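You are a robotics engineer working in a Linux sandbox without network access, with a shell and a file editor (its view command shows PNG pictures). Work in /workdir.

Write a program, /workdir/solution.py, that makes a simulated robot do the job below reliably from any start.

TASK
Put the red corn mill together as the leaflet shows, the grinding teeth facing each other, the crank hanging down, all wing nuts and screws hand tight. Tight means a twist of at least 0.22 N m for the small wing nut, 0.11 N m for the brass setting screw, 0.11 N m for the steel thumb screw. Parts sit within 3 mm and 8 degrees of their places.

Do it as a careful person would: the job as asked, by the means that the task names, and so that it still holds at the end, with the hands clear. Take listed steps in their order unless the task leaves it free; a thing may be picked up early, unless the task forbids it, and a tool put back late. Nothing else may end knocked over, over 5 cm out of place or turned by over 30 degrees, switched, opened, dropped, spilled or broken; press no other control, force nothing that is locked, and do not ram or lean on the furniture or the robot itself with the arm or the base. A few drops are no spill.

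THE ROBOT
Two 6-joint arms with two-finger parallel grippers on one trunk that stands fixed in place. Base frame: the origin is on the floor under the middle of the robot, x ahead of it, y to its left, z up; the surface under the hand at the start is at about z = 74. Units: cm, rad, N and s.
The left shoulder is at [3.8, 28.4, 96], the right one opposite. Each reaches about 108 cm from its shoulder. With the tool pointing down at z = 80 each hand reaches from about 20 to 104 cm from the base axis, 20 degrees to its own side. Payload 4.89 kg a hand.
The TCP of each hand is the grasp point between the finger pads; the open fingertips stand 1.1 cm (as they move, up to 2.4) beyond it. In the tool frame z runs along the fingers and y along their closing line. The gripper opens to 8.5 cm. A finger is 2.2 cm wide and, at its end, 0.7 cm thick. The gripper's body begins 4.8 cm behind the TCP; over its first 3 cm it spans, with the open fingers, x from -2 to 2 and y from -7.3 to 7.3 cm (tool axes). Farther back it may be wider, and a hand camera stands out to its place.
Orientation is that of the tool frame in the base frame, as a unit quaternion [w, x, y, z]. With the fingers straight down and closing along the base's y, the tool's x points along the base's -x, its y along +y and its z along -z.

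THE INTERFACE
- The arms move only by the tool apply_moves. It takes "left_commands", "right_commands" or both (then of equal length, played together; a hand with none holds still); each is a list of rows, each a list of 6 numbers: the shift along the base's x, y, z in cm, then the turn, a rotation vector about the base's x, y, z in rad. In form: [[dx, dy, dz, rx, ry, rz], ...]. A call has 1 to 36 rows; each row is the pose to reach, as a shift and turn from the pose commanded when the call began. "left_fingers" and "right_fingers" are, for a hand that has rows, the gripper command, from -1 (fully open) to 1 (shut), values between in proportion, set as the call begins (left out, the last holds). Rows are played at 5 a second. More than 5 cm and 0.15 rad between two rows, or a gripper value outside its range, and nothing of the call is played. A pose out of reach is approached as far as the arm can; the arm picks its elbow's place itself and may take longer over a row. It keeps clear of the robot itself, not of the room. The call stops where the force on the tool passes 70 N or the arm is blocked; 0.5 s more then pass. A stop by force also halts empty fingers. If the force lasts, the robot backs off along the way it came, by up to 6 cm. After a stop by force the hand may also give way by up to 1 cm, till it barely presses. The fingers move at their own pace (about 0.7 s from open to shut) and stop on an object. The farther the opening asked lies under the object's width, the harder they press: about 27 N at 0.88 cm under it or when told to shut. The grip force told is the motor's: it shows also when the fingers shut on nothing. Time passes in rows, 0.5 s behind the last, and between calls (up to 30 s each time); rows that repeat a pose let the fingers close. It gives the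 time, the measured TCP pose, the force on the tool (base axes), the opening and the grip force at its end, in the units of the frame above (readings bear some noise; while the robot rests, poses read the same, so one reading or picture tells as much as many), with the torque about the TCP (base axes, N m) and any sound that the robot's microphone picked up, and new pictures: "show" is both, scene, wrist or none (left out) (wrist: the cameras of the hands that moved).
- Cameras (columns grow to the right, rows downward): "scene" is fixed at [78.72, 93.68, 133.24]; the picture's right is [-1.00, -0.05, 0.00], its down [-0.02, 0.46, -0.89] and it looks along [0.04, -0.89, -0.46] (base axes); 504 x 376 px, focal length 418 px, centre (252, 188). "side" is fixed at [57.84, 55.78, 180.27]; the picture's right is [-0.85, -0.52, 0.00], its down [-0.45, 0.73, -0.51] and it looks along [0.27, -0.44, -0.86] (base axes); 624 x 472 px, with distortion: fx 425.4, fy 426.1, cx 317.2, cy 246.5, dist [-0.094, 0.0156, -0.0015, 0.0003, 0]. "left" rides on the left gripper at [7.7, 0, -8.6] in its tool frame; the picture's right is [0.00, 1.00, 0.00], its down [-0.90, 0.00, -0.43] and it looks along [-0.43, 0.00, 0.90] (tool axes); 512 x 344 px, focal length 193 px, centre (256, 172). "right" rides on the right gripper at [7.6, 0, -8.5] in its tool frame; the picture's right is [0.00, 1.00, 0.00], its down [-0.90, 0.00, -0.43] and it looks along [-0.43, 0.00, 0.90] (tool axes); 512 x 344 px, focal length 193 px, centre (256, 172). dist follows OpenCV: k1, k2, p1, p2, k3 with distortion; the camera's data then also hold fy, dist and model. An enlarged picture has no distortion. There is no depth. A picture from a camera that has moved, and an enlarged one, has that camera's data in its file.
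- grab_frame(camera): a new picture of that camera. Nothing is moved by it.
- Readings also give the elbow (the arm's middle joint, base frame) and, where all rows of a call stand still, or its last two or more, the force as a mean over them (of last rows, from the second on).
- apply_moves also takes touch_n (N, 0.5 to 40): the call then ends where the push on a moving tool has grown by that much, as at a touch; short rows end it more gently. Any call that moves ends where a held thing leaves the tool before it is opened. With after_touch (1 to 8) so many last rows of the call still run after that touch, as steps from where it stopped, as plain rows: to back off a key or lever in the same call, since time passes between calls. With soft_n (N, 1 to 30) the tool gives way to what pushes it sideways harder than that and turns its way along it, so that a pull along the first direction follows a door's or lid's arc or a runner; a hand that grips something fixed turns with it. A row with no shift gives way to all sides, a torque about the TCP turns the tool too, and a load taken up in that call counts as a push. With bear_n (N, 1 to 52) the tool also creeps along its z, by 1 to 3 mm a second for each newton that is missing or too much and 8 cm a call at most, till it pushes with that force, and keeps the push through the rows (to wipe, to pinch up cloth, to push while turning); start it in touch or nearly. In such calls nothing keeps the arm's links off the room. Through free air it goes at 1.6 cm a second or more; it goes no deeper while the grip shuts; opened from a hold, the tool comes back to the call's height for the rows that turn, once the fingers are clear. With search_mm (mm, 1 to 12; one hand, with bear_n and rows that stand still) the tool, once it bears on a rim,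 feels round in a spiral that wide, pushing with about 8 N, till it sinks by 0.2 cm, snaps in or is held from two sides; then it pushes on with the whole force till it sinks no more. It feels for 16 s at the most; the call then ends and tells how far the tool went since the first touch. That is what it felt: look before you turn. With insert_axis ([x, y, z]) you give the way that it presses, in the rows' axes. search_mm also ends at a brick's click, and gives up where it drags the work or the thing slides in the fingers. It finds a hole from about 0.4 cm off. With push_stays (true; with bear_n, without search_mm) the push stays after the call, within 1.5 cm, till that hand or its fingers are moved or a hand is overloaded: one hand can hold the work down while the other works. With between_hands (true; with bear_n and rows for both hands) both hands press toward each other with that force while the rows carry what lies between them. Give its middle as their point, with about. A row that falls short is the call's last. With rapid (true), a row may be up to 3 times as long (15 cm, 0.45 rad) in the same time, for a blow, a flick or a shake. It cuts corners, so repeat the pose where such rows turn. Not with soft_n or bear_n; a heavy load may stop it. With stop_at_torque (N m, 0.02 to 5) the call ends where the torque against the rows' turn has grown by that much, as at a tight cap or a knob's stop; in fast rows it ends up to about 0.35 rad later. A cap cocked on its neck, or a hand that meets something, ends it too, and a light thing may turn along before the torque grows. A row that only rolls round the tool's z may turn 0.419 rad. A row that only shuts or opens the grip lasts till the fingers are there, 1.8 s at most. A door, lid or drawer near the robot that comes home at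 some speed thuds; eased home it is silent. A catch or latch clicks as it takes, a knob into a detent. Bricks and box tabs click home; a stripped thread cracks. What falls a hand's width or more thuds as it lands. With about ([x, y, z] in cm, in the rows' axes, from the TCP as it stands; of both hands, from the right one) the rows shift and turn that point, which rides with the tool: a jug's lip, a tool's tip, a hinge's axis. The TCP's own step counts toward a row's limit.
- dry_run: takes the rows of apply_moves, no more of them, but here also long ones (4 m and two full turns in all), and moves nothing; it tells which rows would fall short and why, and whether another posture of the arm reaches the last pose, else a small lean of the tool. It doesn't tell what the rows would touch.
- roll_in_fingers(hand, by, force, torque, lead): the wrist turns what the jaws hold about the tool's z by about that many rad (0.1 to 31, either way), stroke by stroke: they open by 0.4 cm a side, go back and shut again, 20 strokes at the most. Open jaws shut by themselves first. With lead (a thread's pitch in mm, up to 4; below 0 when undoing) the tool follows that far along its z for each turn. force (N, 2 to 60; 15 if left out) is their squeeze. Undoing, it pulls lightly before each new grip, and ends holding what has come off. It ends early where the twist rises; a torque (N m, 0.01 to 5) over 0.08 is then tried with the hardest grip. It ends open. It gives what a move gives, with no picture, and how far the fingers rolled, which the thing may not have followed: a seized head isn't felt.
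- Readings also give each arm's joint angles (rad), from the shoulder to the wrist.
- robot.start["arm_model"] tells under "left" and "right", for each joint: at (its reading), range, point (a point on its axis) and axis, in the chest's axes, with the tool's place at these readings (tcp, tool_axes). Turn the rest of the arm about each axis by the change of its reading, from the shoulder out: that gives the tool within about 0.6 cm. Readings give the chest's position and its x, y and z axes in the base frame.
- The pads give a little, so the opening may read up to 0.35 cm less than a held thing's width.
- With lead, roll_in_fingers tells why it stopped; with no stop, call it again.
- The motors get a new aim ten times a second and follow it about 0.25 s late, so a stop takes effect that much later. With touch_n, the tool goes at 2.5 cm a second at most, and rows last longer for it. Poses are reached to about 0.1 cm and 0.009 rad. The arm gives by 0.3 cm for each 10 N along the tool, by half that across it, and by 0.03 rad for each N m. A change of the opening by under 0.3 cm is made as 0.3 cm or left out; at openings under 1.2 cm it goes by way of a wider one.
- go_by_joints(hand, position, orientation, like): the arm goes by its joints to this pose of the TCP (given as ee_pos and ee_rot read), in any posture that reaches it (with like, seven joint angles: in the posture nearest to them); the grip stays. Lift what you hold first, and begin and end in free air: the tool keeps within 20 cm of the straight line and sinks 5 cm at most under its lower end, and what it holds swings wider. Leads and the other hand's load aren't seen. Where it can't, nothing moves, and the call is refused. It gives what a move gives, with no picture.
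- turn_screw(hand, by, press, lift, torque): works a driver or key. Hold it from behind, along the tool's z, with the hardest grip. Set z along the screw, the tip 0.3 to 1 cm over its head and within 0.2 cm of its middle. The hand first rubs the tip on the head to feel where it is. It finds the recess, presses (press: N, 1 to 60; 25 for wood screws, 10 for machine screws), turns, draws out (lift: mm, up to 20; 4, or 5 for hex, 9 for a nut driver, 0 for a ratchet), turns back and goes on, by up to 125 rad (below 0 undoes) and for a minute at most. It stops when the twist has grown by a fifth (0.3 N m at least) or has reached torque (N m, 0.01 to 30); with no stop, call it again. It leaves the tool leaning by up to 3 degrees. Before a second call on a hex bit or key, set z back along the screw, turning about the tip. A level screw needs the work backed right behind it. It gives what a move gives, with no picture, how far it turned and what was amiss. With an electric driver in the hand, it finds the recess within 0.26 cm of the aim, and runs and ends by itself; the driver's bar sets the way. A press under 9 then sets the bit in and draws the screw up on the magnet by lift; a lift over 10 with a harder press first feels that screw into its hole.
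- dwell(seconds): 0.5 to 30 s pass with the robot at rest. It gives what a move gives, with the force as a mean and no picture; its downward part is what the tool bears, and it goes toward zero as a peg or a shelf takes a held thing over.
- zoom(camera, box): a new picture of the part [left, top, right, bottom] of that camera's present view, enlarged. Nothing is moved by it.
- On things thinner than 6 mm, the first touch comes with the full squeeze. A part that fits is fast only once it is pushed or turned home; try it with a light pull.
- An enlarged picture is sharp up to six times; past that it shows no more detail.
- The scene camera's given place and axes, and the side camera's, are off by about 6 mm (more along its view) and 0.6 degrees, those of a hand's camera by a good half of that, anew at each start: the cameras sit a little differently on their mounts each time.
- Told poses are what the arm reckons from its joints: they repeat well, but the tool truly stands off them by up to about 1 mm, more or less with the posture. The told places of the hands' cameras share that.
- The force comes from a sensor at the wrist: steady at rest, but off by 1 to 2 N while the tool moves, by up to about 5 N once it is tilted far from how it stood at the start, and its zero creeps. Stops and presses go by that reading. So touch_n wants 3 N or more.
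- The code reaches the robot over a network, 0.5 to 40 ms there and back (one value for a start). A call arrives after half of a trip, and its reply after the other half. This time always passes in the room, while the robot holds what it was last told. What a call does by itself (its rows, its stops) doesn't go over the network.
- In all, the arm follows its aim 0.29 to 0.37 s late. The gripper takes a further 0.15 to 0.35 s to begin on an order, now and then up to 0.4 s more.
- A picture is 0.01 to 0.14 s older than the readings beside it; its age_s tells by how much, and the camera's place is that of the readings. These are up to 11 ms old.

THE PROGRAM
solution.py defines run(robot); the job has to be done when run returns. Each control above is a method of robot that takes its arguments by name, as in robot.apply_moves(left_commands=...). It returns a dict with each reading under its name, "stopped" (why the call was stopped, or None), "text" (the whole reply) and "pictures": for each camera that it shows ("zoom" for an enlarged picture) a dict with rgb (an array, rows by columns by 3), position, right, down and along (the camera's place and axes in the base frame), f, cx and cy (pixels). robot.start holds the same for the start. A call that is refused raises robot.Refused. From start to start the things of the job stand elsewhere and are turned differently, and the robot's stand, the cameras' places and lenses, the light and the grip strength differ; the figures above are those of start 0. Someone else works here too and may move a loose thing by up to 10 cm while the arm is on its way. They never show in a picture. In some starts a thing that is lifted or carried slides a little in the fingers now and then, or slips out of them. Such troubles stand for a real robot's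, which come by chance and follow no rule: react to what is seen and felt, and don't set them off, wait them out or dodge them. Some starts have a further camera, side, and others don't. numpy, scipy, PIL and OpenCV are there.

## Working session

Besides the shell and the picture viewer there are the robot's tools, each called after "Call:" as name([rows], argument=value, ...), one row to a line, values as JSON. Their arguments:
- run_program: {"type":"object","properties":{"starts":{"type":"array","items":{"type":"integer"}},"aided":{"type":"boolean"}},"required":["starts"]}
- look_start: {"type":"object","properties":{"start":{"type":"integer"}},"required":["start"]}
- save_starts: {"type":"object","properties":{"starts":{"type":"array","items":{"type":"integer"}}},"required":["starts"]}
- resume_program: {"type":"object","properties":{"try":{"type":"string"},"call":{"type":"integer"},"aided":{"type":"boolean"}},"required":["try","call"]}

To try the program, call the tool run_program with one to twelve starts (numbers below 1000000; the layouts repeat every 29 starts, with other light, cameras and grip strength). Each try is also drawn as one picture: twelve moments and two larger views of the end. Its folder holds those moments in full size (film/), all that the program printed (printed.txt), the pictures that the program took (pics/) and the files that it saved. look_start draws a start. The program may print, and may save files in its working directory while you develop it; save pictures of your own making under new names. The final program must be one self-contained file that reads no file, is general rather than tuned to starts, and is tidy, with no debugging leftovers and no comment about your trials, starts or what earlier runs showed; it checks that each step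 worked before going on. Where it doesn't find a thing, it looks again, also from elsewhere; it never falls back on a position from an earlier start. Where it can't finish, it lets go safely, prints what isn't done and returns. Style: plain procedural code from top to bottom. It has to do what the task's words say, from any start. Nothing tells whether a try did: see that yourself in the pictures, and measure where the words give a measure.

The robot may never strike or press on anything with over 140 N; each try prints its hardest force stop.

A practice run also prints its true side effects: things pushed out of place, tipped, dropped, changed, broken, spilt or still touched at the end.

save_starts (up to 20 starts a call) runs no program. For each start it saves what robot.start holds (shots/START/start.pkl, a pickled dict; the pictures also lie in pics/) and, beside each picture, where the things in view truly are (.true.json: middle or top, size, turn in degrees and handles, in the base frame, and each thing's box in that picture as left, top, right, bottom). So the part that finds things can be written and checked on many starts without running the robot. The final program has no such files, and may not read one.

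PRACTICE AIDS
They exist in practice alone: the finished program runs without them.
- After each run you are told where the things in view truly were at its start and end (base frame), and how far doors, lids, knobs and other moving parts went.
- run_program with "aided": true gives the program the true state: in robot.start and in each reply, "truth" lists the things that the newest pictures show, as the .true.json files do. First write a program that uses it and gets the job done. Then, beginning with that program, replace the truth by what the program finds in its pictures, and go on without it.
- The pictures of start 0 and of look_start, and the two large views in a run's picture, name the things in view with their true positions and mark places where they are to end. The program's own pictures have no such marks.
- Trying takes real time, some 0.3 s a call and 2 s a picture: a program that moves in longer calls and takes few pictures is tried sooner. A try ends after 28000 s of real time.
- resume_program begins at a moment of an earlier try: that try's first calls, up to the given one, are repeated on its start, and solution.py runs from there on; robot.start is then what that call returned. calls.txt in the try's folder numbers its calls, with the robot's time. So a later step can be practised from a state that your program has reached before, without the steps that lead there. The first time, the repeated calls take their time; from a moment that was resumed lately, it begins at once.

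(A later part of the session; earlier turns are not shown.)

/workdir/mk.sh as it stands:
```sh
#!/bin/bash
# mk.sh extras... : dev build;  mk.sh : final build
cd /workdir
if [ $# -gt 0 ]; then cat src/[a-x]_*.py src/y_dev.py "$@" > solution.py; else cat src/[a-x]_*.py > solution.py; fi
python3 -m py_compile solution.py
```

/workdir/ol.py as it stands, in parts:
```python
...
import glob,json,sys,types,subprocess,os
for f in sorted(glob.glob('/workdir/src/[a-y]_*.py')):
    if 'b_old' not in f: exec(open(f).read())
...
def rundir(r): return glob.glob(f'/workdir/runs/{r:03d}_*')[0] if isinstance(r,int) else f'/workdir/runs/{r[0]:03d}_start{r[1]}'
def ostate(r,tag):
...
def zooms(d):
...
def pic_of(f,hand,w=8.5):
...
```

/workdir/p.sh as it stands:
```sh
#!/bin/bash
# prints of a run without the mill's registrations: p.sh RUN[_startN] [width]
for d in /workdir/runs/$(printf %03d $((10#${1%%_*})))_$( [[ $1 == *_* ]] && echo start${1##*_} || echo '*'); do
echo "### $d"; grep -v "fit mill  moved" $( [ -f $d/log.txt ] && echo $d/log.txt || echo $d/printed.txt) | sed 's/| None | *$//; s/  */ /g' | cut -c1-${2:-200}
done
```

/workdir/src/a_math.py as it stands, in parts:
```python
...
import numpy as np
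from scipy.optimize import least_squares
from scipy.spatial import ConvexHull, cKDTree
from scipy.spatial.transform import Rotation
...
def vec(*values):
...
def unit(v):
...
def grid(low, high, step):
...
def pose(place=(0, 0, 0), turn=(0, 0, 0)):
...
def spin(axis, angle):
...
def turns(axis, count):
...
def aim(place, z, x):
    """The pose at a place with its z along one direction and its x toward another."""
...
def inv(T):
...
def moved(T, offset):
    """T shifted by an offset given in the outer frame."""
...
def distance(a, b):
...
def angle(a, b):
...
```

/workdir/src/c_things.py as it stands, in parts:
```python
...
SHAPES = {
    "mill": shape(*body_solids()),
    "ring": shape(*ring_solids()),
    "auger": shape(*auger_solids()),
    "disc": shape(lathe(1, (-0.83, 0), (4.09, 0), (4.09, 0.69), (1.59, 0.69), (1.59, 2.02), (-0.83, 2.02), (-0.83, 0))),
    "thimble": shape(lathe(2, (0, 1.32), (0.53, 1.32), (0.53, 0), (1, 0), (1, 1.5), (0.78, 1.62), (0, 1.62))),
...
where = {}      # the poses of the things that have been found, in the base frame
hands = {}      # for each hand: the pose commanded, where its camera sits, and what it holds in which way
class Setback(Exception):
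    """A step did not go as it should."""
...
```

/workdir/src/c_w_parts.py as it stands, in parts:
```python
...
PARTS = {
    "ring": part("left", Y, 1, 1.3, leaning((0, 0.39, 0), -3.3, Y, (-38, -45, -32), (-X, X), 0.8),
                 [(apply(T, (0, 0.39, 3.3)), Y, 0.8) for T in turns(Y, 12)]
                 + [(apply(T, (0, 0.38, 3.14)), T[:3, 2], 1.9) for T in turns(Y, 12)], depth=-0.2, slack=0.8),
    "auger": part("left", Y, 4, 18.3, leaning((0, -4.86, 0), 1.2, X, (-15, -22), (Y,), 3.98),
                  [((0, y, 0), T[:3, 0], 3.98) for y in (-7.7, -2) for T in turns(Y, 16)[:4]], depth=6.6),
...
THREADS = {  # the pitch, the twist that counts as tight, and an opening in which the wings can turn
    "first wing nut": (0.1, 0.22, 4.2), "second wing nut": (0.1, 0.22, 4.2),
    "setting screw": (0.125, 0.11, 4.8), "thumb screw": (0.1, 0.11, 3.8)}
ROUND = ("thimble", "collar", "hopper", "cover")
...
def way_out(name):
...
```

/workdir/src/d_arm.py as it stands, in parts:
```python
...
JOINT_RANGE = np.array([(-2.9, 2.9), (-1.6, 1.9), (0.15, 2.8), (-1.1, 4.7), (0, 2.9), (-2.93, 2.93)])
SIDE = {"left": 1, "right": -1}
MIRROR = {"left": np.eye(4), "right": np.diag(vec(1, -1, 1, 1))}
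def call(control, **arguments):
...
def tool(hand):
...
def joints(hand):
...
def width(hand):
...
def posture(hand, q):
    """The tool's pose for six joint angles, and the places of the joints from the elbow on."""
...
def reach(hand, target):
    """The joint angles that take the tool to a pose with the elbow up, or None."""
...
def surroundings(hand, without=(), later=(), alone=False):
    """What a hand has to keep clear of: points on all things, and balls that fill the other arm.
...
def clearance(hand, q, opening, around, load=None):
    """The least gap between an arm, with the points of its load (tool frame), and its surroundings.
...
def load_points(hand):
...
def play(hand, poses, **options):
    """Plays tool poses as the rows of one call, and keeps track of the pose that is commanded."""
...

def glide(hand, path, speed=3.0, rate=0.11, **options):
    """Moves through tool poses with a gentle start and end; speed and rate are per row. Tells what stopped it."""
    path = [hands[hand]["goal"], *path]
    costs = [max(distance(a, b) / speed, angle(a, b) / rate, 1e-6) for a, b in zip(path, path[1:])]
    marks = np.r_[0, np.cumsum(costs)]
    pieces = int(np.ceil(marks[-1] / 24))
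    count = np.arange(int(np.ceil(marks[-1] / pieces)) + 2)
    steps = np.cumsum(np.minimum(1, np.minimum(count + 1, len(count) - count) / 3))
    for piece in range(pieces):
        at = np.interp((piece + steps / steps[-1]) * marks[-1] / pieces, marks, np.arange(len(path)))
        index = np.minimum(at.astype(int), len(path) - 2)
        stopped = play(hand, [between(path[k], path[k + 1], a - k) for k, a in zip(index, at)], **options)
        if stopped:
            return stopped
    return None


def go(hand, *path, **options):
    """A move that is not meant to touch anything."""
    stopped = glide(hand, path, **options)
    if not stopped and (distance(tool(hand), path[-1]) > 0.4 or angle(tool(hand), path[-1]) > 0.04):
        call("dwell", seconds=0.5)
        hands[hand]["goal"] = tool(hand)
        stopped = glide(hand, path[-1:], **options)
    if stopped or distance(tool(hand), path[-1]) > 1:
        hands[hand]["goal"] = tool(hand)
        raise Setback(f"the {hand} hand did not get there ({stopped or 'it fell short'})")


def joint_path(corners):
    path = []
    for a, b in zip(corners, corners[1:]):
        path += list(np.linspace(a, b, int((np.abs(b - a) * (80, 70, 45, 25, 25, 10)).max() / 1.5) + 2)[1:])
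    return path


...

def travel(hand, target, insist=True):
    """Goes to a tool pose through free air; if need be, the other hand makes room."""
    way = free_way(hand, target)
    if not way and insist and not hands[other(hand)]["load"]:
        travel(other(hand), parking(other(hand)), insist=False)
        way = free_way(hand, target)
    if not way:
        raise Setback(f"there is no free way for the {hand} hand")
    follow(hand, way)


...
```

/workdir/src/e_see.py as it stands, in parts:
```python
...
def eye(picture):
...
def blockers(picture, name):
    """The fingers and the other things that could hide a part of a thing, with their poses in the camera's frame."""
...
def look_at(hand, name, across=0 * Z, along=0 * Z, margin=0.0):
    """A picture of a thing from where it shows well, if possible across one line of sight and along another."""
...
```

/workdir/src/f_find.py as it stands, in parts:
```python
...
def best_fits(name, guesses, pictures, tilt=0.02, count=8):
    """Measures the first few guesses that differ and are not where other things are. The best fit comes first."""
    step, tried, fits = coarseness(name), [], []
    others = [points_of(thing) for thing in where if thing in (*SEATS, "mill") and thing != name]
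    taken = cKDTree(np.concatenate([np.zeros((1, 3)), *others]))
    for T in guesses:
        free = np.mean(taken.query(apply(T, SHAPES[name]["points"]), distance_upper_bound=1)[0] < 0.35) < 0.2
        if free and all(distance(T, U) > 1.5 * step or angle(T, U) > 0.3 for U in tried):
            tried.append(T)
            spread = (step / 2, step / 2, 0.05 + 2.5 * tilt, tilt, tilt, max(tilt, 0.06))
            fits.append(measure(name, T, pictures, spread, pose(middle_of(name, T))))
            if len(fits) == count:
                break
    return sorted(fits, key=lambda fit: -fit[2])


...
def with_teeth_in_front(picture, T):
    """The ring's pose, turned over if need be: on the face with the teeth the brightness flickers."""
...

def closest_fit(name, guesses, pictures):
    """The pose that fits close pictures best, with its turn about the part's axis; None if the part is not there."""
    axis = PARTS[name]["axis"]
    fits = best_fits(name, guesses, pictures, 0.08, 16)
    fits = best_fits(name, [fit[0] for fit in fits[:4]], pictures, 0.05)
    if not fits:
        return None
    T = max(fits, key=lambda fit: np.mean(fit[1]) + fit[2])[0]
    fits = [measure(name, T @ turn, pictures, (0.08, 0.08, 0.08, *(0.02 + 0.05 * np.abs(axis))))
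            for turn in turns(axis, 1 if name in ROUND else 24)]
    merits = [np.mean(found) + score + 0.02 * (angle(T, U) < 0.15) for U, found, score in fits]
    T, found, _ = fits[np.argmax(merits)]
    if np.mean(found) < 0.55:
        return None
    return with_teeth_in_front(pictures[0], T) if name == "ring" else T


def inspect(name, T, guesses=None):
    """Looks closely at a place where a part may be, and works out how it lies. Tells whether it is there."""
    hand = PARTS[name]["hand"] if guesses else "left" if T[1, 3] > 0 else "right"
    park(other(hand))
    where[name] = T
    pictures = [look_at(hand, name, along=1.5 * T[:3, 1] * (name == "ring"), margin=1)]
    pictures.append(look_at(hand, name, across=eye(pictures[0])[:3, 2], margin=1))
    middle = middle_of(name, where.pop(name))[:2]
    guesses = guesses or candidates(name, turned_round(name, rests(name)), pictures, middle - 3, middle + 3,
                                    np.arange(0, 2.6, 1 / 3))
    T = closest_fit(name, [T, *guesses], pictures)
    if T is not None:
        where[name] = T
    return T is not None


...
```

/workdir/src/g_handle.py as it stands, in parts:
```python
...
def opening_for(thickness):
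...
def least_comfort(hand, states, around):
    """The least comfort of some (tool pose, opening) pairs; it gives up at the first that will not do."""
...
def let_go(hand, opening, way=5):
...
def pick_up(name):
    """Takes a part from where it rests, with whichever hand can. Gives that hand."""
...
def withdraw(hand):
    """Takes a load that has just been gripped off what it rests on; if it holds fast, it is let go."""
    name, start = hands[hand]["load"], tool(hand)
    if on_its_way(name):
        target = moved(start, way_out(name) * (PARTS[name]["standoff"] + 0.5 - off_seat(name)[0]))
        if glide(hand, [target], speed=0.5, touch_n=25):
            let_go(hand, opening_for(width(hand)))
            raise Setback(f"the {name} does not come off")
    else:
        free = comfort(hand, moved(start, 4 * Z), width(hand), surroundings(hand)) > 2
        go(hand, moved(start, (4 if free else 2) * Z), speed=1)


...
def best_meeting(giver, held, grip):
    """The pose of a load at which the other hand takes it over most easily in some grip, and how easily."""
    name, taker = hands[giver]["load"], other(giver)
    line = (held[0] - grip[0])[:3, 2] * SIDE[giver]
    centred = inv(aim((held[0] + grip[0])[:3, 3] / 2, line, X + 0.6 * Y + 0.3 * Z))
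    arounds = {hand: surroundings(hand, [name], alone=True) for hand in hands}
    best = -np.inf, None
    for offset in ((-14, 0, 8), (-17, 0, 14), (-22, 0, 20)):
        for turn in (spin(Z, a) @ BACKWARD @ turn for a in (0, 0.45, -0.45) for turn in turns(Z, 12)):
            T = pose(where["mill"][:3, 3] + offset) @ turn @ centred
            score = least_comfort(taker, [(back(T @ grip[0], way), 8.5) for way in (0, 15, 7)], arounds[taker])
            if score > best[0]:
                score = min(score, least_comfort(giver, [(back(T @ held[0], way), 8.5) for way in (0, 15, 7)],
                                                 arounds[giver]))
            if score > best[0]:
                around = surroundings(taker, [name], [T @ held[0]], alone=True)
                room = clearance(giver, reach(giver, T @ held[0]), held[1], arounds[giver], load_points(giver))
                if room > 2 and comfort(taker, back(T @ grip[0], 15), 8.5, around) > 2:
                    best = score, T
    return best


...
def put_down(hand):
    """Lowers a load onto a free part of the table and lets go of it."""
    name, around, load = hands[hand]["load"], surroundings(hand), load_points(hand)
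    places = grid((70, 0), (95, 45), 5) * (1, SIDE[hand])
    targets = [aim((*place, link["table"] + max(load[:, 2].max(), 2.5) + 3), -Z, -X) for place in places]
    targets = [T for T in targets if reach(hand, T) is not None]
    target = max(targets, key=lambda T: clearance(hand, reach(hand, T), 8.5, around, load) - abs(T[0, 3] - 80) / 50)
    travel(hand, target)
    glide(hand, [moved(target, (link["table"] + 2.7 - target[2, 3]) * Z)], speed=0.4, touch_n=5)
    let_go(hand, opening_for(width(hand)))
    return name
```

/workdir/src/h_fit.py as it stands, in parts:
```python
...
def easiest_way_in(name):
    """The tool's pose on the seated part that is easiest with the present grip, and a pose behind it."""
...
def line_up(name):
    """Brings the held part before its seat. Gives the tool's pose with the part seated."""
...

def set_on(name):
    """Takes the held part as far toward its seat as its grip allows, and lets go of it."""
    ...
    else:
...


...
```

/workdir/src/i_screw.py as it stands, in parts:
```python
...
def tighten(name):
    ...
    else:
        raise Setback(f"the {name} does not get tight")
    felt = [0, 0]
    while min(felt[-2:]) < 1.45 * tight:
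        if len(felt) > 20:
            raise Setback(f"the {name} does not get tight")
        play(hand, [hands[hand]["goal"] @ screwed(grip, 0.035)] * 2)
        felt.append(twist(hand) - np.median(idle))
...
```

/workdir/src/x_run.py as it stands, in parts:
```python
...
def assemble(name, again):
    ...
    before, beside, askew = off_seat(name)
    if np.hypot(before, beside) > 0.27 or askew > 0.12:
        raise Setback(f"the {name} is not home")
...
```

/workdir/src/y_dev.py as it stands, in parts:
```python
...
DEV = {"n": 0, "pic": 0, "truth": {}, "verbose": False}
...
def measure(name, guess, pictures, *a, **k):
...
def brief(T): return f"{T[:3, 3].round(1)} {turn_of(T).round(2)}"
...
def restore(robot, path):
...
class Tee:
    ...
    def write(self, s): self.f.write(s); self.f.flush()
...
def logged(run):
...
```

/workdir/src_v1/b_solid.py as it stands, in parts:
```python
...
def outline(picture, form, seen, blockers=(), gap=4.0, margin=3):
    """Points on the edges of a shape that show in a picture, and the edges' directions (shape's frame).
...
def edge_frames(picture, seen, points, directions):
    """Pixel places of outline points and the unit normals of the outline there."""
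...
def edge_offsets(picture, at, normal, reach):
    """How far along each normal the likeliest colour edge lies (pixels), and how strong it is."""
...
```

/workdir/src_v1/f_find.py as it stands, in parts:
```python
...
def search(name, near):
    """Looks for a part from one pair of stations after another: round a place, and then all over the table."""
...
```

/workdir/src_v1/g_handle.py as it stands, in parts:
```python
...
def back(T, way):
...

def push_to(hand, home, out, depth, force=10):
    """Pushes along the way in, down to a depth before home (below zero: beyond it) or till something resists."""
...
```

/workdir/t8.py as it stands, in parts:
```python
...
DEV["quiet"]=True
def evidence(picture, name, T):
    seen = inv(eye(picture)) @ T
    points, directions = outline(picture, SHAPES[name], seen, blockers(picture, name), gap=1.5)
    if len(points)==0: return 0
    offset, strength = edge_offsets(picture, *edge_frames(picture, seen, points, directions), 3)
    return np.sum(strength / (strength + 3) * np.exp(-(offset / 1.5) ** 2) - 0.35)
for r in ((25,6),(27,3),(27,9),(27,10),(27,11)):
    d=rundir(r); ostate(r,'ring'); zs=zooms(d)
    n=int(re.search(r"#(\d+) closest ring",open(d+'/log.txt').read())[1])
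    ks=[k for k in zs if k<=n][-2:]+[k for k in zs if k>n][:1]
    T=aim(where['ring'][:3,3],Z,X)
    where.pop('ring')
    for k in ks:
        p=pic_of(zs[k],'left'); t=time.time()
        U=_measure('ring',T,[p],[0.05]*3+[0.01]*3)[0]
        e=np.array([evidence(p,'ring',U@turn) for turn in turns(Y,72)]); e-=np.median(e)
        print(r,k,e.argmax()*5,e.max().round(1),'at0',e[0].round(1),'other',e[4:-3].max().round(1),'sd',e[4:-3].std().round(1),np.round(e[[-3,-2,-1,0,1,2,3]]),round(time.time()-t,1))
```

```bash
cd /workdir; python3 - <<'E'
def sub(path, old, new):
    s=open(path).read()
    assert s.count(old)==1,(path,old[:60],s.count(old))
    open(path,'w').write(s.replace(old,new))
def between(path, a, b, new):
    s=open(path).read()
    i=s.index(a); j=s.index(b,i)
    open(path,'w').write(s[:i]+new+s[j:])
open('ed.py','w').write('''def sub(path, old, new):
    path='/workdir/src/'+path+'.py'
    s=open(path).read()
    assert s.count(old)==1,(path,old[:60],s.count(old))
    open(path,'w').write(s.replace(old,new))
def span(path, a, b, new):
    path='/workdir/src/'+path+'.py'
    s=open(path).read()
    i=s.index(a); j=s.index(b,i) if b else len(s)
    open(path,'w').write(s[:i]+new+s[j:])
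''')
E
python3 - <<'E'
import sys; sys.path.insert(0,'/workdir')
from ed import *
sub('a_math','from scipy.optimize import least_squares\n','from scipy.ndimage import minimum_filter1d\nfrom scipy.optimize import least_squares\nfrom scipy.sparse.csgraph import dijkstra\n')
sub('d_arm','SIDE = {"left"','SWEEP = vec(80, 70, 45, 25, 25, 10)  # about how far each joint moves the hand per radian\nSIDE = {"left"')
span('d_arm','def glide(','    marks = np.r_[0','''def glide(hand, path, speed=3.0, pace=1.0, **options):
    """Moves through tool poses with a gentle start and end, and tells what stopped it.

    speed is in cm a row; pace slows the stretch that leads to each pose."""
    path = [hands[hand]["goal"], *path]
    costs = vec(*[max(distance(a, b) / speed, angle(a, b) / 0.12, 1e-6) for a, b in zip(path, path[1:])]) / pace
''')
sub('d_arm','''def go(hand, *path, **options):
    """A move that is not meant to touch anything."""
    stopped = glide(hand, path, **options)''','''def go(hand, *path, pace=1.0, **options):
    """A move that is not meant to touch anything."""
    stopped = glide(hand, path, pace=pace, **options)''')
span('d_arm','def joint_path(','def travel(','''def joint_path(a, b):
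    return np.linspace(a, b, int(np.abs((b - a) * SWEEP).max() / 1.5) + 2)[1:]


def shortest_route(nodes, free):
    """The postures on the shortest route from the first node to the second on which all are free, or None."""
    costs = np.linalg.norm((nodes[:, None] - nodes) * SWEEP, axis=2) + 4
    checked = set()
    for _ in range(600):
        lengths, onward = dijkstra(costs, indices=1, return_predecessors=True)
        if np.isinf(lengths[0]):
            break
        legs = [(0, onward[0])]
        while legs[-1][1] != 1:
            legs.append((legs[-1][1], onward[legs[-1][1]]))
        for a, b in sorted(set(legs) - checked, key=lambda leg: costs[leg]):
            path = joint_path(nodes[a], nodes[b])
            if not all(free(q) for offset in (3, 0, 5, 1, 4, 2) for q in path[offset::6]):
                costs[a, b] = costs[b, a] = np.inf
                break
            checked.add((a, b))
        else:
            return np.concatenate([joint_path(nodes[a], nodes[b]) for a, b in legs])
    return None


def free_way(hand, target):
    """A short way to a tool pose that keeps clear of everything: its poses and the gaps there. None if there is none."""
    ends = [joints(hand), reach(hand, target)]
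    if ends[1] is None:
        return None
    around, load = surroundings(hand), load_points(hand)

    def gap(q):
        return clearance(hand, q, width(hand), around, load)

    def free(q):
        return gap(q) > min(margin, *(end_gaps + 0.1 * np.abs((q - ends) * SWEEP).max(1))) - 0.3

    end_gaps = vec(*map(gap, ends))
    offsets = [*unit(grid((-1, -1, 0.25), (1, 1, 1.25), 1)) * 5, *grid((-6, -6, 11), (6, 6, 11), 6), (0, 0, 18),
               (-8, 0, 16), (-20, 0, 24)]
    detours = [reach(hand, moved(T, offset)) for T in (tool(hand), target)
               for offset in (*offsets, -6 * T[:3, 2], 4 * Z - 12 * T[:3, 2])]
    for margin in (2, 0.8) if end_gaps[1] > -0.25 else ():
        route = shortest_route(np.array(ends + [q for q in detours if q is not None and free(q)]), free)
        if route is not None:
            return [posture(hand, q)[0] for q in route], [gap(q) for q in route]
    return None


def follow(hand, way):
    poses, gaps = way
    pace = np.clip(0.2 + minimum_filter1d(gaps, 5) / 4, 0.25, 1)
    go(hand, *poses, speed=3.0 if hands[hand]["load"] else 4.5, pace=pace)


''')
sub('f_find','spread = (step / 2, step / 2, 0.05 + 2.5 * tilt, tilt, tilt, max(tilt, 0.06))','spread = (step / 2, step / 2, step / 2 + tilt, tilt, tilt, max(tilt, 0.06))')
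span('f_find','def closest_fit(','def inspect(','''def evidence(picture, name, T):
    """How much more of a thing's outline is found in a picture than missed."""
    seen = inv(eye(picture)) @ T
    points, directions = outline(picture, SHAPES[name], seen, blockers(picture, name), gap=1.5)
    if not len(points):
        return 0
    offset, strength = edge_offsets(picture, *edge_frames(picture, seen, points, directions), 3)
    return np.sum(strength / (strength + 3) * np.exp(-(offset / 1.5) ** 2) - 0.35)


def best_turn(name, T, pictures, expected):
    """A part's pose, turned about its axis till the details fit best; in doubt, as expected."""
    singles = [measure(name, T, [picture], [0.05] * 3 + [0.01] * 3)[0] for picture in pictures]

    def merit(turn):
        likely = 15 * np.exp(50 * ((T @ turn)[:3, 2] @ expected[:3, 2] - 1))
        return likely + sum(evidence(picture, name, U @ turn) for picture, U in zip(pictures, singles))

    return T if name in ROUND else T @ max(turns(PARTS[name]["axis"], 72), key=merit)


def closest_fit(name, guesses, pictures):
    """The pose near one of some guesses that fits close pictures best; None if the part is not there."""
    fits = best_fits(name, guesses, pictures, 0.08, 16)
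    fits = best_fits(name, [best_turn(name, fit[0], pictures, guesses[0]) for fit in fits[:3]], pictures, 0.03)
    if not fits:
        return None
    T = best_turn(name, max(fits, key=lambda fit: np.mean(fit[1]) + fit[2])[0], pictures, guesses[0])
    T, found, _ = measure(name, T, pictures, [0.05] * 3 + [0.012] * 3)
    if np.mean(found) < 0.55:
        return None
    return with_teeth_in_front(pictures[0], T) if name == "ring" else T


''')
sub('f_find','''    pictures = [look_at(hand, name, along=1.5 * T[:3, 1] * (name == "ring"), margin=1)]
    pictures.append(look_at(hand, name, across=eye(pictures[0])[:3, 2], margin=1))''','''    face = 1.5 * T[:3, 1] * (name in ("ring", "disc"))
    pictures = [look_at(hand, name, 0 * Z, face, 1)]
    pictures.append(look_at(hand, name, 1.3 * eye(pictures[0])[:3, 2], face, 1))''')
sub('x_run','''    if np.hypot(before, beside) > 0.27 or askew > 0.12:''','''    if (abs(before) if name in THREADS else np.hypot(before, beside)) > 0.27 or askew > 0.13:''')
sub('i_screw','''    felt = [0, 0]
    while min(felt[-2:]) < 1.45 * tight:
        if len(felt) > 20:
            raise Setback(f"the {name} does not get tight")
''','''    felt = [0]
    while min(felt[-2:]) < 1.45 * tight and felt[-1] < 2 * tight:
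        if len(felt) > 20:
            raise Setback(f"the {name} does not get tight")
''')
E
cat > t7.py <<'E'
exec(open('/workdir/ol.py').read())
for tag in ('trouble177','trouble212','trouble247'):
    ostate((27,10),tag)
    name='ring';hand='left'
    poses=easiest_way_in(name); out=way_out(name)
    target=moved(poses[0], out*(PARTS[name]['standoff']+1))
    t=time.time(); w=free_way(hand,target); print(time.time()-t, w and np.round(w[1],1))
    if w: print(np.array([T[:3,3] for T in w[0][::6]]).round(1).tolist())
DEV["quiet"]=True
for r in ((25,6),(27,3),(27,9),(27,10),(27,11)):
    d=rundir(r); ostate(r,'ring'); zs=zooms(d)
    n=int(re.search(r"#(\d+) closest ring",open(d+'/log.txt').read())[1])
    ks=[k for k in zs if k<=n][-2:-1]+[k for k in zs if k>n][:1]
    T=aim(where.pop('ring')[:3,3],Z,X)
    ps=[pic_of(zs[k],'left') for k in ks]; t=time.time()
    U=closest_fit('ring',[T@spin(Y,1.0)],ps); print(r,brief(U),round(time.time()-t,1))
E
python3 t7.py
```

```text
2.6667165756225586 [4.  4.  4.  4.  4.  4.  4.  4.  4.  4.  4.  4.  4.  4.  4.  4.  4.  4.  4.  3.8 2.9 2.2 2.1 2.6 2.3 1.9 2.  2.5 3.4 4.  4.  4.  4.  4.  4.  3.6 2.9 1.4 1.1 1.1 0.7 0.6]
[[71.0, 4.7, 97.6], [70.8, 4.6, 107.0], [70.7, 2.7, 103.0], [73.5, 2.2, 101.5], [77.6, 2.2, 103.8], [80.9, 2.2, 109.9], [82.1, 1.9, 104.4]]
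0.6448187828063965 [4.  4.  4.  4.  4.  4.  4.  4.  4.  4.  4.  4.  4.  4.  4.  4.  4.  4.  4.  4.  4.  4.  4.  4.  4.  3.8 3.  2.6 2.8 3.5 4.  4.  4.  4.  4.  4.  4.  4.  3.3 2.2 1.  1.1 0.7 0.6]
[[62.6, 3.9, 110.1], [59.7, 3.5, 106.5], [60.4, 3.9, 102.3], [64.8, 4.2, 99.6], [71.5, 3.9, 100.4], [78.2, 2.9, 105.7], [82.2, 2.1, 110.8], [82.2, 2.1, 97.2]]
0.6159884929656982 [4.  4.  4.  4.  4.  4.  4.  4.  4.  4.  4.  4.  4.  4.  4.  4.  3.9 3.8 4.  4.  4.  4.  4.  4.  4.  4.  4.  4.  4.  3.2 2.2 1.5 1.  0.7 0.6]
[[64.9, 3.3, 110.5], [73.5, 3.3, 109.5], [79.2, 4.0, 107.6], [82.0, 5.5, 106.0], [82.1, 7.7, 105.9], [82.2, 4.8, 100.0]]
(25, 6) [80.5 34.5 79. ] [-0.    0.03  0.  ] 3.9
(27, 3) [80.5 34.6 79. ] [0.   0.03 0.  ] 3.9
(27, 9) [80.5 34.5 79. ] [-0.   -0.01  0.  ] 4.3
(27, 10) [80.5 34.5 79.1] [-0.   -0.01 -0.  ] 5.6
(27, 11) [80.4 34.5 79.1] [-0.   -0.01 -0.01] 2.6
```

```bash
cd /workdir; grep -n "rate" src/*.py | grep -v calibrate; grep "== before" runs/027_start11/log.txt; cat > x3.py <<'E'
def run(robot):
    restore(robot, "/workdir/runs/027_start11/state_setting.pkl")
    name = "setting screw"
    pick_up(name)
    hand, out = "left", way_out(name)
    for off in (vec(0, 0, 0.1), vec(0.15, 0, 0), vec(-0.15, 0, -0.2)):
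        home = moved(line_up(name), off)
        go(hand, moved(home, out * 2.1), speed=0.5)
        DEV["verbose"] = True
        glide(hand, [moved(home, out * 0.3)], speed=0.2, touch_n=5)
        print("before", (tool(hand) - home)[:3, 3])
        if (tool(hand) - home)[:3, 3] @ out > 0.9:
            r = call("apply_moves", left_commands=[[0] * 6] * 2, bear_n=8, search_mm=4, insert_axis=(-out).tolist())
            print(r["text"]); print("stopped", r["stopped"])
            print("after", (tool(hand) - home)[:3, 3])
            hands[hand]["goal"] = tool(hand)
            call("dwell", seconds=0.5)
            play(hand, [hands[hand]["goal"]] * 2)
        DEV["verbose"] = False
        go(hand, moved(tool(hand), out * 2.5), speed=0.5)
run = logged(run)
E
./mk.sh x3.py
```

```text
src/e_see.py:138:        for k, picture in enumerate(pictures):
src/g_handle.py:10:    return [(turn @ T, thickness, -0.1 * rank) for rank, (T, thickness) in enumerate(PARTS[name]["grips"])
src/h_fit.py:44:    for rank, turn in enumerate(part["turns"]):
== before ring at call 83 t=168.4 cpu=208
== before auger at call 106 t=218.3 cpu=219
== before disc at call 144 t=302.7 cpu=242
== before thimble at call 168 t=355.3 cpu=254
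== before yoke at call 194 t=412.9 cpu=267
== before first at call 224 t=473.3 cpu=279
== before second at call 309 t=683.1 cpu=297
== before setting at call 405 t=914.5 cpu=321
== before trouble425 at call 425 t=965.2 cpu=329
== before collar at call 500 t=1148.9 cpu=345
== before crank at call 526 t=1204.1 cpu=355
== before thumb at call 550 t=1256.3 cpu=367
== before guard at call 634 t=1454.6 cpu=376
== before hopper at call 658 t=1504.4 cpu=390
== before cover at call 683 t=1557.8 cpu=400
```

Call:
resume_program(try="027_start11", call=405, aided=true)

```text
start 11: the program ran to its end; ended at 1032 s after 54 calls; force stops 0; side effects: pm setter is still touched; picture: runs/029_start11/film.png
truly, at the start (base frame, cm): notched grinding ring middle [80.5, 34.9, 79.0], turned 90.0 degrees; feed auger middle [70.2, 27.4, 77.8], turned 0.0 degrees; hubbed grinding disc middle [80.5, 28.6, 79.1], turned 90.0 degrees; brass thrust thimble middle [76.9, -3.8, 75.8], turned -123.0 degrees; bridge yoke middle [80.8, 22.0, 76.1], turned 95.0 degrees; brass shaft collar middle [71.6, -4.9, 75.4], turned -106.0 degrees; mill crank middle [71.9, -28.8, 75.4], turned -88.0 degrees; arched plate guard middle [70.5, 5.0, 77.6], turned -90.0 degrees; funnel hopper middle [71.9, -47.5, 79.4], turned -79.0 degrees; wooden hopper cover middle [96.5, -35.1, 76.0], turned -99.0 degrees; small wing nut middle [90.2, 36.8, 75.9], turned -74.0 degrees; small wing nut middle [87.4, 28.4, 75.9], turned -109.0 degrees; brass setting screw middle [91.5, 24.2, 77.2], turned -90.0 degrees; steel thumb screw middle [70.5, -14.5, 77.2], turned -90.0 degrees
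truly, at the end (base frame, cm): notched grinding ring middle [85.5, -0.1, 90.4], turned 170.0 degrees; feed auger middle [85.5, -6.6, 90.4], turned 173.0 degrees; hubbed grinding disc middle [85.6, 1.4, 90.4], turned 174.0 degrees; brass thrust thimble middle [85.5, 3.3, 90.4], turned 0.0 degrees; bridge yoke middle [85.5, 5.0, 90.4], turned -137.0 degrees; brass shaft collar middle [71.6, -4.9, 75.4], turned -106.0 degrees; mill crank middle [71.9, -28.8, 75.4], turned -88.0 degrees; arched plate guard middle [70.5, 5.0, 77.6], turned -90.0 degrees; funnel hopper middle [71.9, -47.5, 79.4], turned -79.0 degrees; wooden hopper cover middle [96.5, -35.1, 76.0], turned -99.0 degrees; small wing nut middle [91.1, 6.2, 90.5], turned 0.0 degrees; small wing nut middle [79.9, 6.2, 90.5], turned 0.0 degrees; brass setting screw middle [85.5, 9.4, 90.4], turned 0.0 degrees; steel thumb screw middle [70.5, -14.5, 77.2], turned -90.0 degrees; corn mill leaflet middle [117.5, 25.0, 87.3], turned -87.0 degrees
```

```bash
cd /workdir; ./p.sh 29 420 | grep -v "^left_\|^right_\|^chest\|^truth\|joints allow" | head -60
```

```text
### /workdir/runs/029_start11
 #410 fit setting screw at [91.29 24.19 75.23] moved [0.02 0.08 0.04] 0.009 found [0.85 0.52] [187]
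 #413 fit setting screw at [91.41 24.13 75.2 ] moved [ 0.12 -0.07 -0.04] 0.015 found [0.75 0.85 0.51] [188]
 #415 fit setting screw at [91.48 24.13 75.21] moved [ 0.07 -0. 0.01] 0.010 found [0.79 0.59] [189]
 #416 close left setting screw w=0.58 of 0.56 tries 2 grip [0. 0. 5.] [0. 3.14 0. ] z [-0. -0.01 -1. ]
 #421 fit setting screw off seat [-0.04 3.07 -0.14] [ 0.016 2.729 -0.008] moved [ 0.03 -0.04 -0.12] 0.032 found [0.8 0.73 0.48] [191]
 #424 fit setting screw off seat [-0.03 2.19 -0.06] [ 0.014 2.73 -0.008] moved [ 0.01 -0.05 -0.13] 0.032 found [0.8 0.82 0.53] [193]
 #427 t=971 l p [85.64 10.55 90.44] F [-2.3, -0.2, -6.9] T [-0.73, 0.02, 0.06] w 0.58 28.8 | stopped in row 7 (left hand): the force on the tool changed by as much as was asked; the commanded pose now lies on the row's line, as far along as the tool got
before [ 0.06 1.461 -0.138]
 #428 t=974 l p [85.56 9.94 90.42] F [-4.1, 0.8, -6.6] T [-0.61, 0.02, 0.1] w 0.58 28.4 | the left tool went since the first touch: [-0.08, -0.63, -0.05] stopped in row 2 (left hand): it sank and bears again, or is held from two sides; the commanded pose is now the measured one
time_s: 974.2
the left tool went since the first touch: [-0.08, -0.63, -0.05]
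stopped in row 2 (left hand): it sank and bears again, or is held from two sides; the commanded pose is now the measured one
stopped stopped in row 2 (left hand): it sank and bears again, or is held from two sides; the commanded pose is now the measured one
after [-0.02 0.851 -0.158]
 #430 t=976 l p [85.56 9.94 90.42] F [-3.1, 0.7, -5.9] T [-0.62, 0.02, 0.09] w 0.58 28.5 | 
 #435 fit setting screw off seat [-0.04 2.98 -0.19] [0.011 2.718 0.002] moved [-0.01 -0.06 -0.16] 0.033 found [0.81 0.71 0.49] [195]
 #438 fit setting screw off seat [-0.01 2.15 0.02] [-0.006 2.754 0.002] moved [ 0.02 -0.06 -0.07] 0.011 found [0.83 0.56 0.46] [197]
 #441 t=994 l p [85.72 10.6 90.35] F [-1.5, -0.1, -6.3] T [-0.81, 0.0, 0.12] w 0.58 28.2 | stopped in row 8 (left hand): the force on the tool changed by as much as was asked; the commanded pose now lies on the row's line, as far along as the tool got
before [-0.001 1.386 -0.107]
 #442 t=997 l p [85.58 9.94 90.42] F [-1.7, -0.3, -6.4] T [-0.8, 0.01, 0.09] w 0.58 27.8 | the left tool went since the first touch: [-0.12, -0.64, -0.01] stopped in row 2 (left hand): it sank and bears again, or is held from two sides; the commanded pose is now the measured one
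time_s: 997.1
the left tool went since the first touch: [-0.12, -0.64, -0.01]
stopped in row 2 (left hand): it sank and bears again, or is held from two sides; the commanded pose is now the measured one
stopped stopped in row 2 (left hand): it sank and bears again, or is held from two sides; the commanded pose is now the measured one
after [-0.141 0.726 -0.037]
 #444 t=999 l p [85.58 9.94 90.42] F [-1.5, -0.9, -5.8] T [-0.77, 0.02, 0.14] w 0.58 28.4 | 
 #449 fit setting screw off seat [-0.08 3. -0.17] [0.014 2.716 0.002] moved [-0.02 -0.05 -0.16] 0.035 found [0.8 0.74 0.49] [199]
 #452 fit setting screw off seat [ 0.03 2.1 -0.05] [0.012 2.721 0.004] moved [ 0. -0.05 -0.16] 0.031 found [0.83 0.73 0.49] [201]
 #455 t=1025 l p [85.49 10.6 90.34] F [-0.3, -0.8, -5.7] T [-0.76, 0.01, 0.15] w 0.58 28.5 | stopped in row 8 (left hand): the force on the tool changed by as much as was asked; the commanded pose now lies on the row's line, as far along as the tool got
before [0.083 1.353 0.038]
 #456 t=1028 l p [85.57 9.94 90.42] F [-1.1, 0.2, -5.7] T [-0.73, 0.03, 0.18] w 0.58 28.1 | the left tool went since the first touch: [0.07, -0.61, 0.05] stopped in row 2 (left hand): it sank and bears again, or is held from two sides; the commanded pose is now the measured one
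time_s: 1027.6
the left tool went since the first touch: [0.07, -0.61, 0.05]
stopped in row 2 (left hand): it sank and bears again, or is held from two sides; the commanded pose is now the measured one
stopped stopped in row 2 (left hand): it sank and bears again, or is held from two sides; the commanded pose is now the measured one
after [0.163 0.693 0.118]
 #458 t=1030 l p [85.57 9.94 90.42] F [-1.3, -0.4, -5.1] T [-0.72, 0.01, 0.2] w 0.58 28.2 | 
```

```bash
cd /workdir; python3 - <<'E'
import sys; sys.path.insert(0,'/workdir')
from ed import *
span('h_fit','def push_to(','def set_on(','''def feel_way_in(hand, out):
    """Lets a held part that has met a rim feel round in a small spiral till it sinks in."""
    play(hand, [hands[hand]["goal"]] * 2, bear_n=8, search_mm=4, insert_axis=(-out).tolist())
    hands[hand]["goal"] = tool(hand)


def push_to(hand, home, out, depth, force=10, short=0.25):
    """Pushes along the way in, down to a depth before home (below zero: beyond it) or till something resists.

    It may end short by so much."""
    def stuck():
        return (tool(hand) - home)[:3, 3] @ out > max(depth, 0) + short

    glide(hand, [moved(home, out * depth)], speed=force / 30, touch_n=force)
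    if stuck() and hands[hand]["load"]:
        feel_way_in(hand, out)
    if stuck():
        raise Setback(f"the {hand} hand meets resistance too early")


''')
sub('i_screw','''    glide(hand, [moved(home, out * 0.3)], speed=0.2, touch_n=5)
    if (tool(hand) - home)[:3, 3] @ out > 0.9:
        raise Setback(f"the {name} does not meet its thread")
''','''    push_to(hand, home, out, 0.3, 5, 0.75)
    if hands[hand]["tries"] < 2:
        feel_way_in(hand, out)
''')
sub('g_handle','''    for offset in ((-14, 0, 8), (-17, 0, 14), (-22, 0, 20)):''','''    for rank, offset in enumerate(((-12, 0, 8), (-15, 0, 13), (-21, 0, 20))):''')
sub('g_handle','''            score = least_comfort(taker, [(back(T @ grip[0], way), 8.5) for way in (0, 15, 7)], arounds[taker])
            if score > best[0]:
                score = min(score, least_comfort(giver, [(back(T @ held[0], way), 8.5) for way in (0, 15, 7)],
                                                 arounds[giver]))
''','''            score = 4.1 - 0.5 * rank
            for hand, (U, _, _) in ((taker, grip), (giver, held)):
                if score > best[0]:
                    states = [(back(T @ U, way), 8.5) for way in (0, 15, 7)]
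                    score = min(score, least_comfort(hand, states, arounds[hand]))
''')
sub('g_handle','''    let_go(hand, opening_for(width(hand)))
    return name
''','''    let_go(hand, opening_for(width(hand)))
''')
sub('g_handle','''    name, around, load = hands[hand]["load"], surroundings(hand), load_points(hand)
    places''','''    around, load = surroundings(hand), load_points(hand)
    places''')
E
grep -n "score > 4" src/g_handle.py; ./mk.sh xz.py
```

```text
195:                if score > 4 or len(options) == 12:
```

Call:
run_program(starts=[10,12,13,14], aided=true)

```text
start 10: the program ran to its end; ended at 1816 s after 742 calls; force stops 0; side effects: none; picture: runs/030_start10/film.png
truly, at the start (base frame, cm): notched grinding ring middle [80.5, 34.9, 79.0], turned 90.0 degrees; feed auger middle [70.2, 27.4, 77.8], turned 0.0 degrees; hubbed grinding disc middle [80.5, 28.6, 79.1], turned 90.0 degrees; brass thrust thimble middle [73.4, -2.9, 75.8], turned -101.0 degrees; bridge yoke middle [84.0, 20.2, 76.1], turned 91.0 degrees; brass shaft collar middle [78.7, -8.0, 75.4], turned -79.0 degrees; mill crank middle [71.4, -30.8, 75.4], turned -109.0 degrees; arched plate guard middle [70.5, 5.0, 77.6], turned -90.0 degrees; funnel hopper middle [70.9, -47.3, 79.4], turned -91.0 degrees; wooden hopper cover middle [95.4, -41.3, 76.0], turned -88.0 degrees; small wing nut middle [91.2, 37.5, 76.0], turned -89.0 degrees; small wing nut middle [88.0, 28.9, 75.9], turned -78.0 degrees; brass setting screw middle [91.5, 24.2, 77.2], turned -90.0 degrees; steel thumb screw middle [70.5, -14.5, 77.2], turned -90.0 degrees
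truly, at the end (base frame, cm): notched grinding ring middle [85.5, -0.1, 90.4], turned 90.0 degrees; feed auger middle [85.5, -6.6, 90.4], turned 173.0 degrees; hubbed grinding disc middle [85.5, 1.4, 90.4], turned 174.0 degrees; brass thrust thimble middle [85.5, 3.3, 90.4], turned 180.0 degrees; bridge yoke middle [85.5, 5.0, 90.4], turned -150.0 degrees; brass shaft collar middle [85.5, -13.8, 90.4], turned -180.0 degrees; mill crank middle [85.4, -18.6, 84.7], turned -92.0 degrees; arched plate guard middle [85.5, -0.5, 95.1], turned -90.0 degrees; funnel hopper middle [85.5, -6.0, 99.3], turned -2.0 degrees; wooden hopper cover middle [85.4, -6.0, 105.9], turned -150.0 degrees; small wing nut middle [91.1, 6.2, 90.5], turned 0.0 degrees; small wing nut middle [79.9, 6.2, 90.5], turned 180.0 degrees; brass setting screw middle [85.5, 6.1, 90.4], turned 180.0 degrees; steel thumb screw middle [85.5, -15.6, 93.1], turned 140.0 degrees
setback: the collar is not between the fingers
setback: a part has slipped out of the fingers
setback: the collar is not between the fingers
the mill is put together

start 12: the program ran to its end; ended at 1785 s after 703 calls; force stops 1, the hardest at 70 N; side effects: none; picture: runs/030_start12/film.png
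truly, at the start (base frame, cm): notched grinding ring middle [80.5, 34.9, 79.0], turned 90.0 degrees; feed auger middle [70.2, 27.4, 77.8], turned 0.0 degrees; hubbed grinding disc middle [80.5, 28.6, 79.1], turned 90.0 degrees; brass thrust thimble middle [77.3, -1.4, 75.8], turned -116.0 degrees; bridge yoke middle [84.0, 20.2, 76.1], turned 91.0 degrees; brass shaft collar middle [71.6, -1.1, 75.4], turned -99.0 degrees; mill crank middle [72.0, -30.8, 75.4], turned -97.0 degrees; arched plate guard middle [70.5, 5.0, 77.6], turned -90.0 degrees; funnel hopper middle [72.0, -46.3, 79.4], turned -84.0 degrees; wooden hopper cover middle [96.0, -38.3, 76.0], turned -76.0 degrees; small wing nut middle [87.8, 35.4, 75.9], turned -82.0 degrees; small wing nut middle [87.5, 29.7, 75.9], turned -73.0 degrees; brass setting screw middle [91.5, 24.2, 77.2], turned -90.0 degrees; steel thumb screw middle [70.5, -14.5, 77.2], turned -90.0 degrees
truly, at the end (base frame, cm): notched grinding ring middle [85.5, -0.1, 90.4], turned 93.0 degrees; feed auger middle [85.5, -6.6, 90.4], turned 166.0 degrees; hubbed grinding disc middle [85.5, 1.4, 90.4], turned 167.0 degrees; brass thrust thimble middle [85.5, 3.3, 90.4], turned 0.0 degrees; bridge yoke middle [85.5, 5.0, 90.4], turned -150.0 degrees; brass shaft collar middle [85.5, -13.8, 90.4], turned 0.0 degrees; mill crank middle [85.4, -18.7, 84.7], turned -92.0 degrees; arched plate guard middle [85.5, -0.5, 95.1], turned -90.0 degrees; funnel hopper middle [85.5, -6.1, 99.3], turned 4.0 degrees; wooden hopper cover middle [85.5, -6.1, 105.9], turned 9.0 degrees; small wing nut middle [79.9, 6.2, 90.5], turned 180.0 degrees; small wing nut middle [91.1, 6.2, 90.5], turned -180.0 degrees; brass setting screw middle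 [85.5, 6.1, 90.4], turned 180.0 degrees; steel thumb screw middle [85.5, -15.6, 93.1], turned 140.0 degrees
setback: the second wing nut has not caught its thread
the mill is put together

start 13: the program ran to its end; ended at 1839 s after 737 calls; force stops 0; side effects: none; picture: runs/030_start13/film.png
truly, at the start (base frame, cm): notched grinding ring middle [80.5, 34.9, 79.0], turned 90.0 degrees; feed auger middle [70.2, 27.4, 77.8], turned 0.0 degrees; hubbed grinding disc middle [80.5, 28.6, 79.1], turned 90.0 degrees; brass thrust thimble middle [78.9, -3.2, 75.8], turned -71.0 degrees; bridge yoke middle [82.3, 22.4, 76.1], turned 98.0 degrees; brass shaft collar middle [71.5, -3.1, 75.4], turned -73.0 degrees; mill crank middle [72.3, -27.1, 75.4], turned -75.0 degrees; arched plate guard middle [70.5, 5.0, 77.6], turned -90.0 degrees; funnel hopper middle [75.8, -44.5, 79.4], turned -94.0 degrees; wooden hopper cover middle [98.9, -36.9, 76.0], turned -72.0 degrees; small wing nut middle [87.7, 36.6, 75.9], turned -80.0 degrees; small wing nut middle [89.7, 31.2, 75.9], turned -84.0 degrees; brass setting screw middle [91.5, 24.2, 77.2], turned -90.0 degrees; steel thumb screw middle [70.5, -14.5, 77.2], turned -90.0 degrees
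truly, at the end (base frame, cm): notched grinding ring middle [85.5, -0.1, 90.4], turned 180.0 degrees; feed auger middle [85.5, -6.6, 90.4], turned 175.0 degrees; hubbed grinding disc middle [85.5, 1.4, 90.4], turned 175.0 degrees; brass thrust thimble middle [85.5, 3.3, 90.4], turned 0.0 degrees; bridge yoke middle [85.5, 5.0, 90.4], turned -148.0 degrees; brass shaft collar middle [85.5, -13.8, 90.4], turned 179.0 degrees; mill crank middle [85.4, -18.5, 84.7], turned -92.0 degrees; arched plate guard middle [85.5, -0.5, 95.1], turned -90.0 degrees; funnel hopper middle [85.5, -6.0, 99.3], turned -6.0 degrees; wooden hopper cover middle [85.4, -6.0, 105.9], turned -100.0 degrees; small wing nut middle [91.1, 6.2, 90.5], turned 180.0 degrees; small wing nut middle [79.9, 6.2, 90.5], turned 0.0 degrees; brass setting screw middle [85.5, 6.1, 90.4], turned 180.0 degrees; steel thumb screw middle [85.5, -15.5, 93.1], turned -39.0 degrees
setback: a part has slipped out of the fingers
setback: a part has slipped out of the fingers
the mill is put together

start 14: the program ran to its end; ended at 1738 s after 689 calls; force stops 0; side effects: none; picture: runs/030_start14/film.png
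truly, at the start (base frame, cm): notched grinding ring middle [80.5, 34.9, 79.0], turned 90.0 degrees; feed auger middle [70.2, 27.4, 77.8], turned 0.0 degrees; hubbed grinding disc middle [80.5, 28.6, 79.1], turned 90.0 degrees; brass thrust thimble middle [78.5, -9.9, 75.8], turned -61.0 degrees; bridge yoke middle [80.7, 23.3, 76.1], turned 88.0 degrees; brass shaft collar middle [75.9, -2.5, 75.4], turned -100.0 degrees; mill crank middle [70.7, -25.7, 75.4], turned -96.0 degrees; arched plate guard middle [70.5, 5.0, 77.6], turned -90.0 degrees; funnel hopper middle [72.3, -44.9, 79.4], turned -121.0 degrees; wooden hopper cover middle [100.1, -26.5, 76.0], turned -103.0 degrees; small wing nut middle [87.4, 36.5, 75.9], turned -86.0 degrees; small wing nut middle [90.1, 30.8, 75.9], turned -81.0 degrees; brass setting screw middle [91.5, 24.2, 77.2], turned -90.0 degrees; steel thumb screw middle [70.5, -14.5, 77.2], turned -90.0 degrees
truly, at the end (base frame, cm): notched grinding ring middle [85.5, -0.1, 90.4], turned 1.0 degrees; feed auger middle [85.5, -6.6, 90.4], turned 170.0 degrees; hubbed grinding disc middle [85.5, 1.4, 90.4], turned 170.0 degrees; brass thrust thimble middle [85.5, 3.3, 90.4], turned 0.0 degrees; bridge yoke middle [85.5, 5.0, 90.4], turned -160.0 degrees; brass shaft collar middle [85.5, -13.8, 90.4], turned 180.0 degrees; mill crank middle [85.3, -18.5, 84.7], turned -93.0 degrees; arched plate guard middle [85.5, -0.5, 95.1], turned -90.0 degrees; funnel hopper middle [85.5, -5.9, 99.3], turned -29.0 degrees; wooden hopper cover middle [85.4, -5.9, 105.9], turned -126.0 degrees; small wing nut middle [91.1, 6.2, 90.5], turned 0.0 degrees; small wing nut middle [79.9, 6.2, 90.5], turned 180.0 degrees; brass setting screw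 middle [85.5, 6.1, 90.4], turned 0.0 degrees; steel thumb screw middle [85.4, -15.5, 93.1], turned -41.0 degrees
the mill is put together
```

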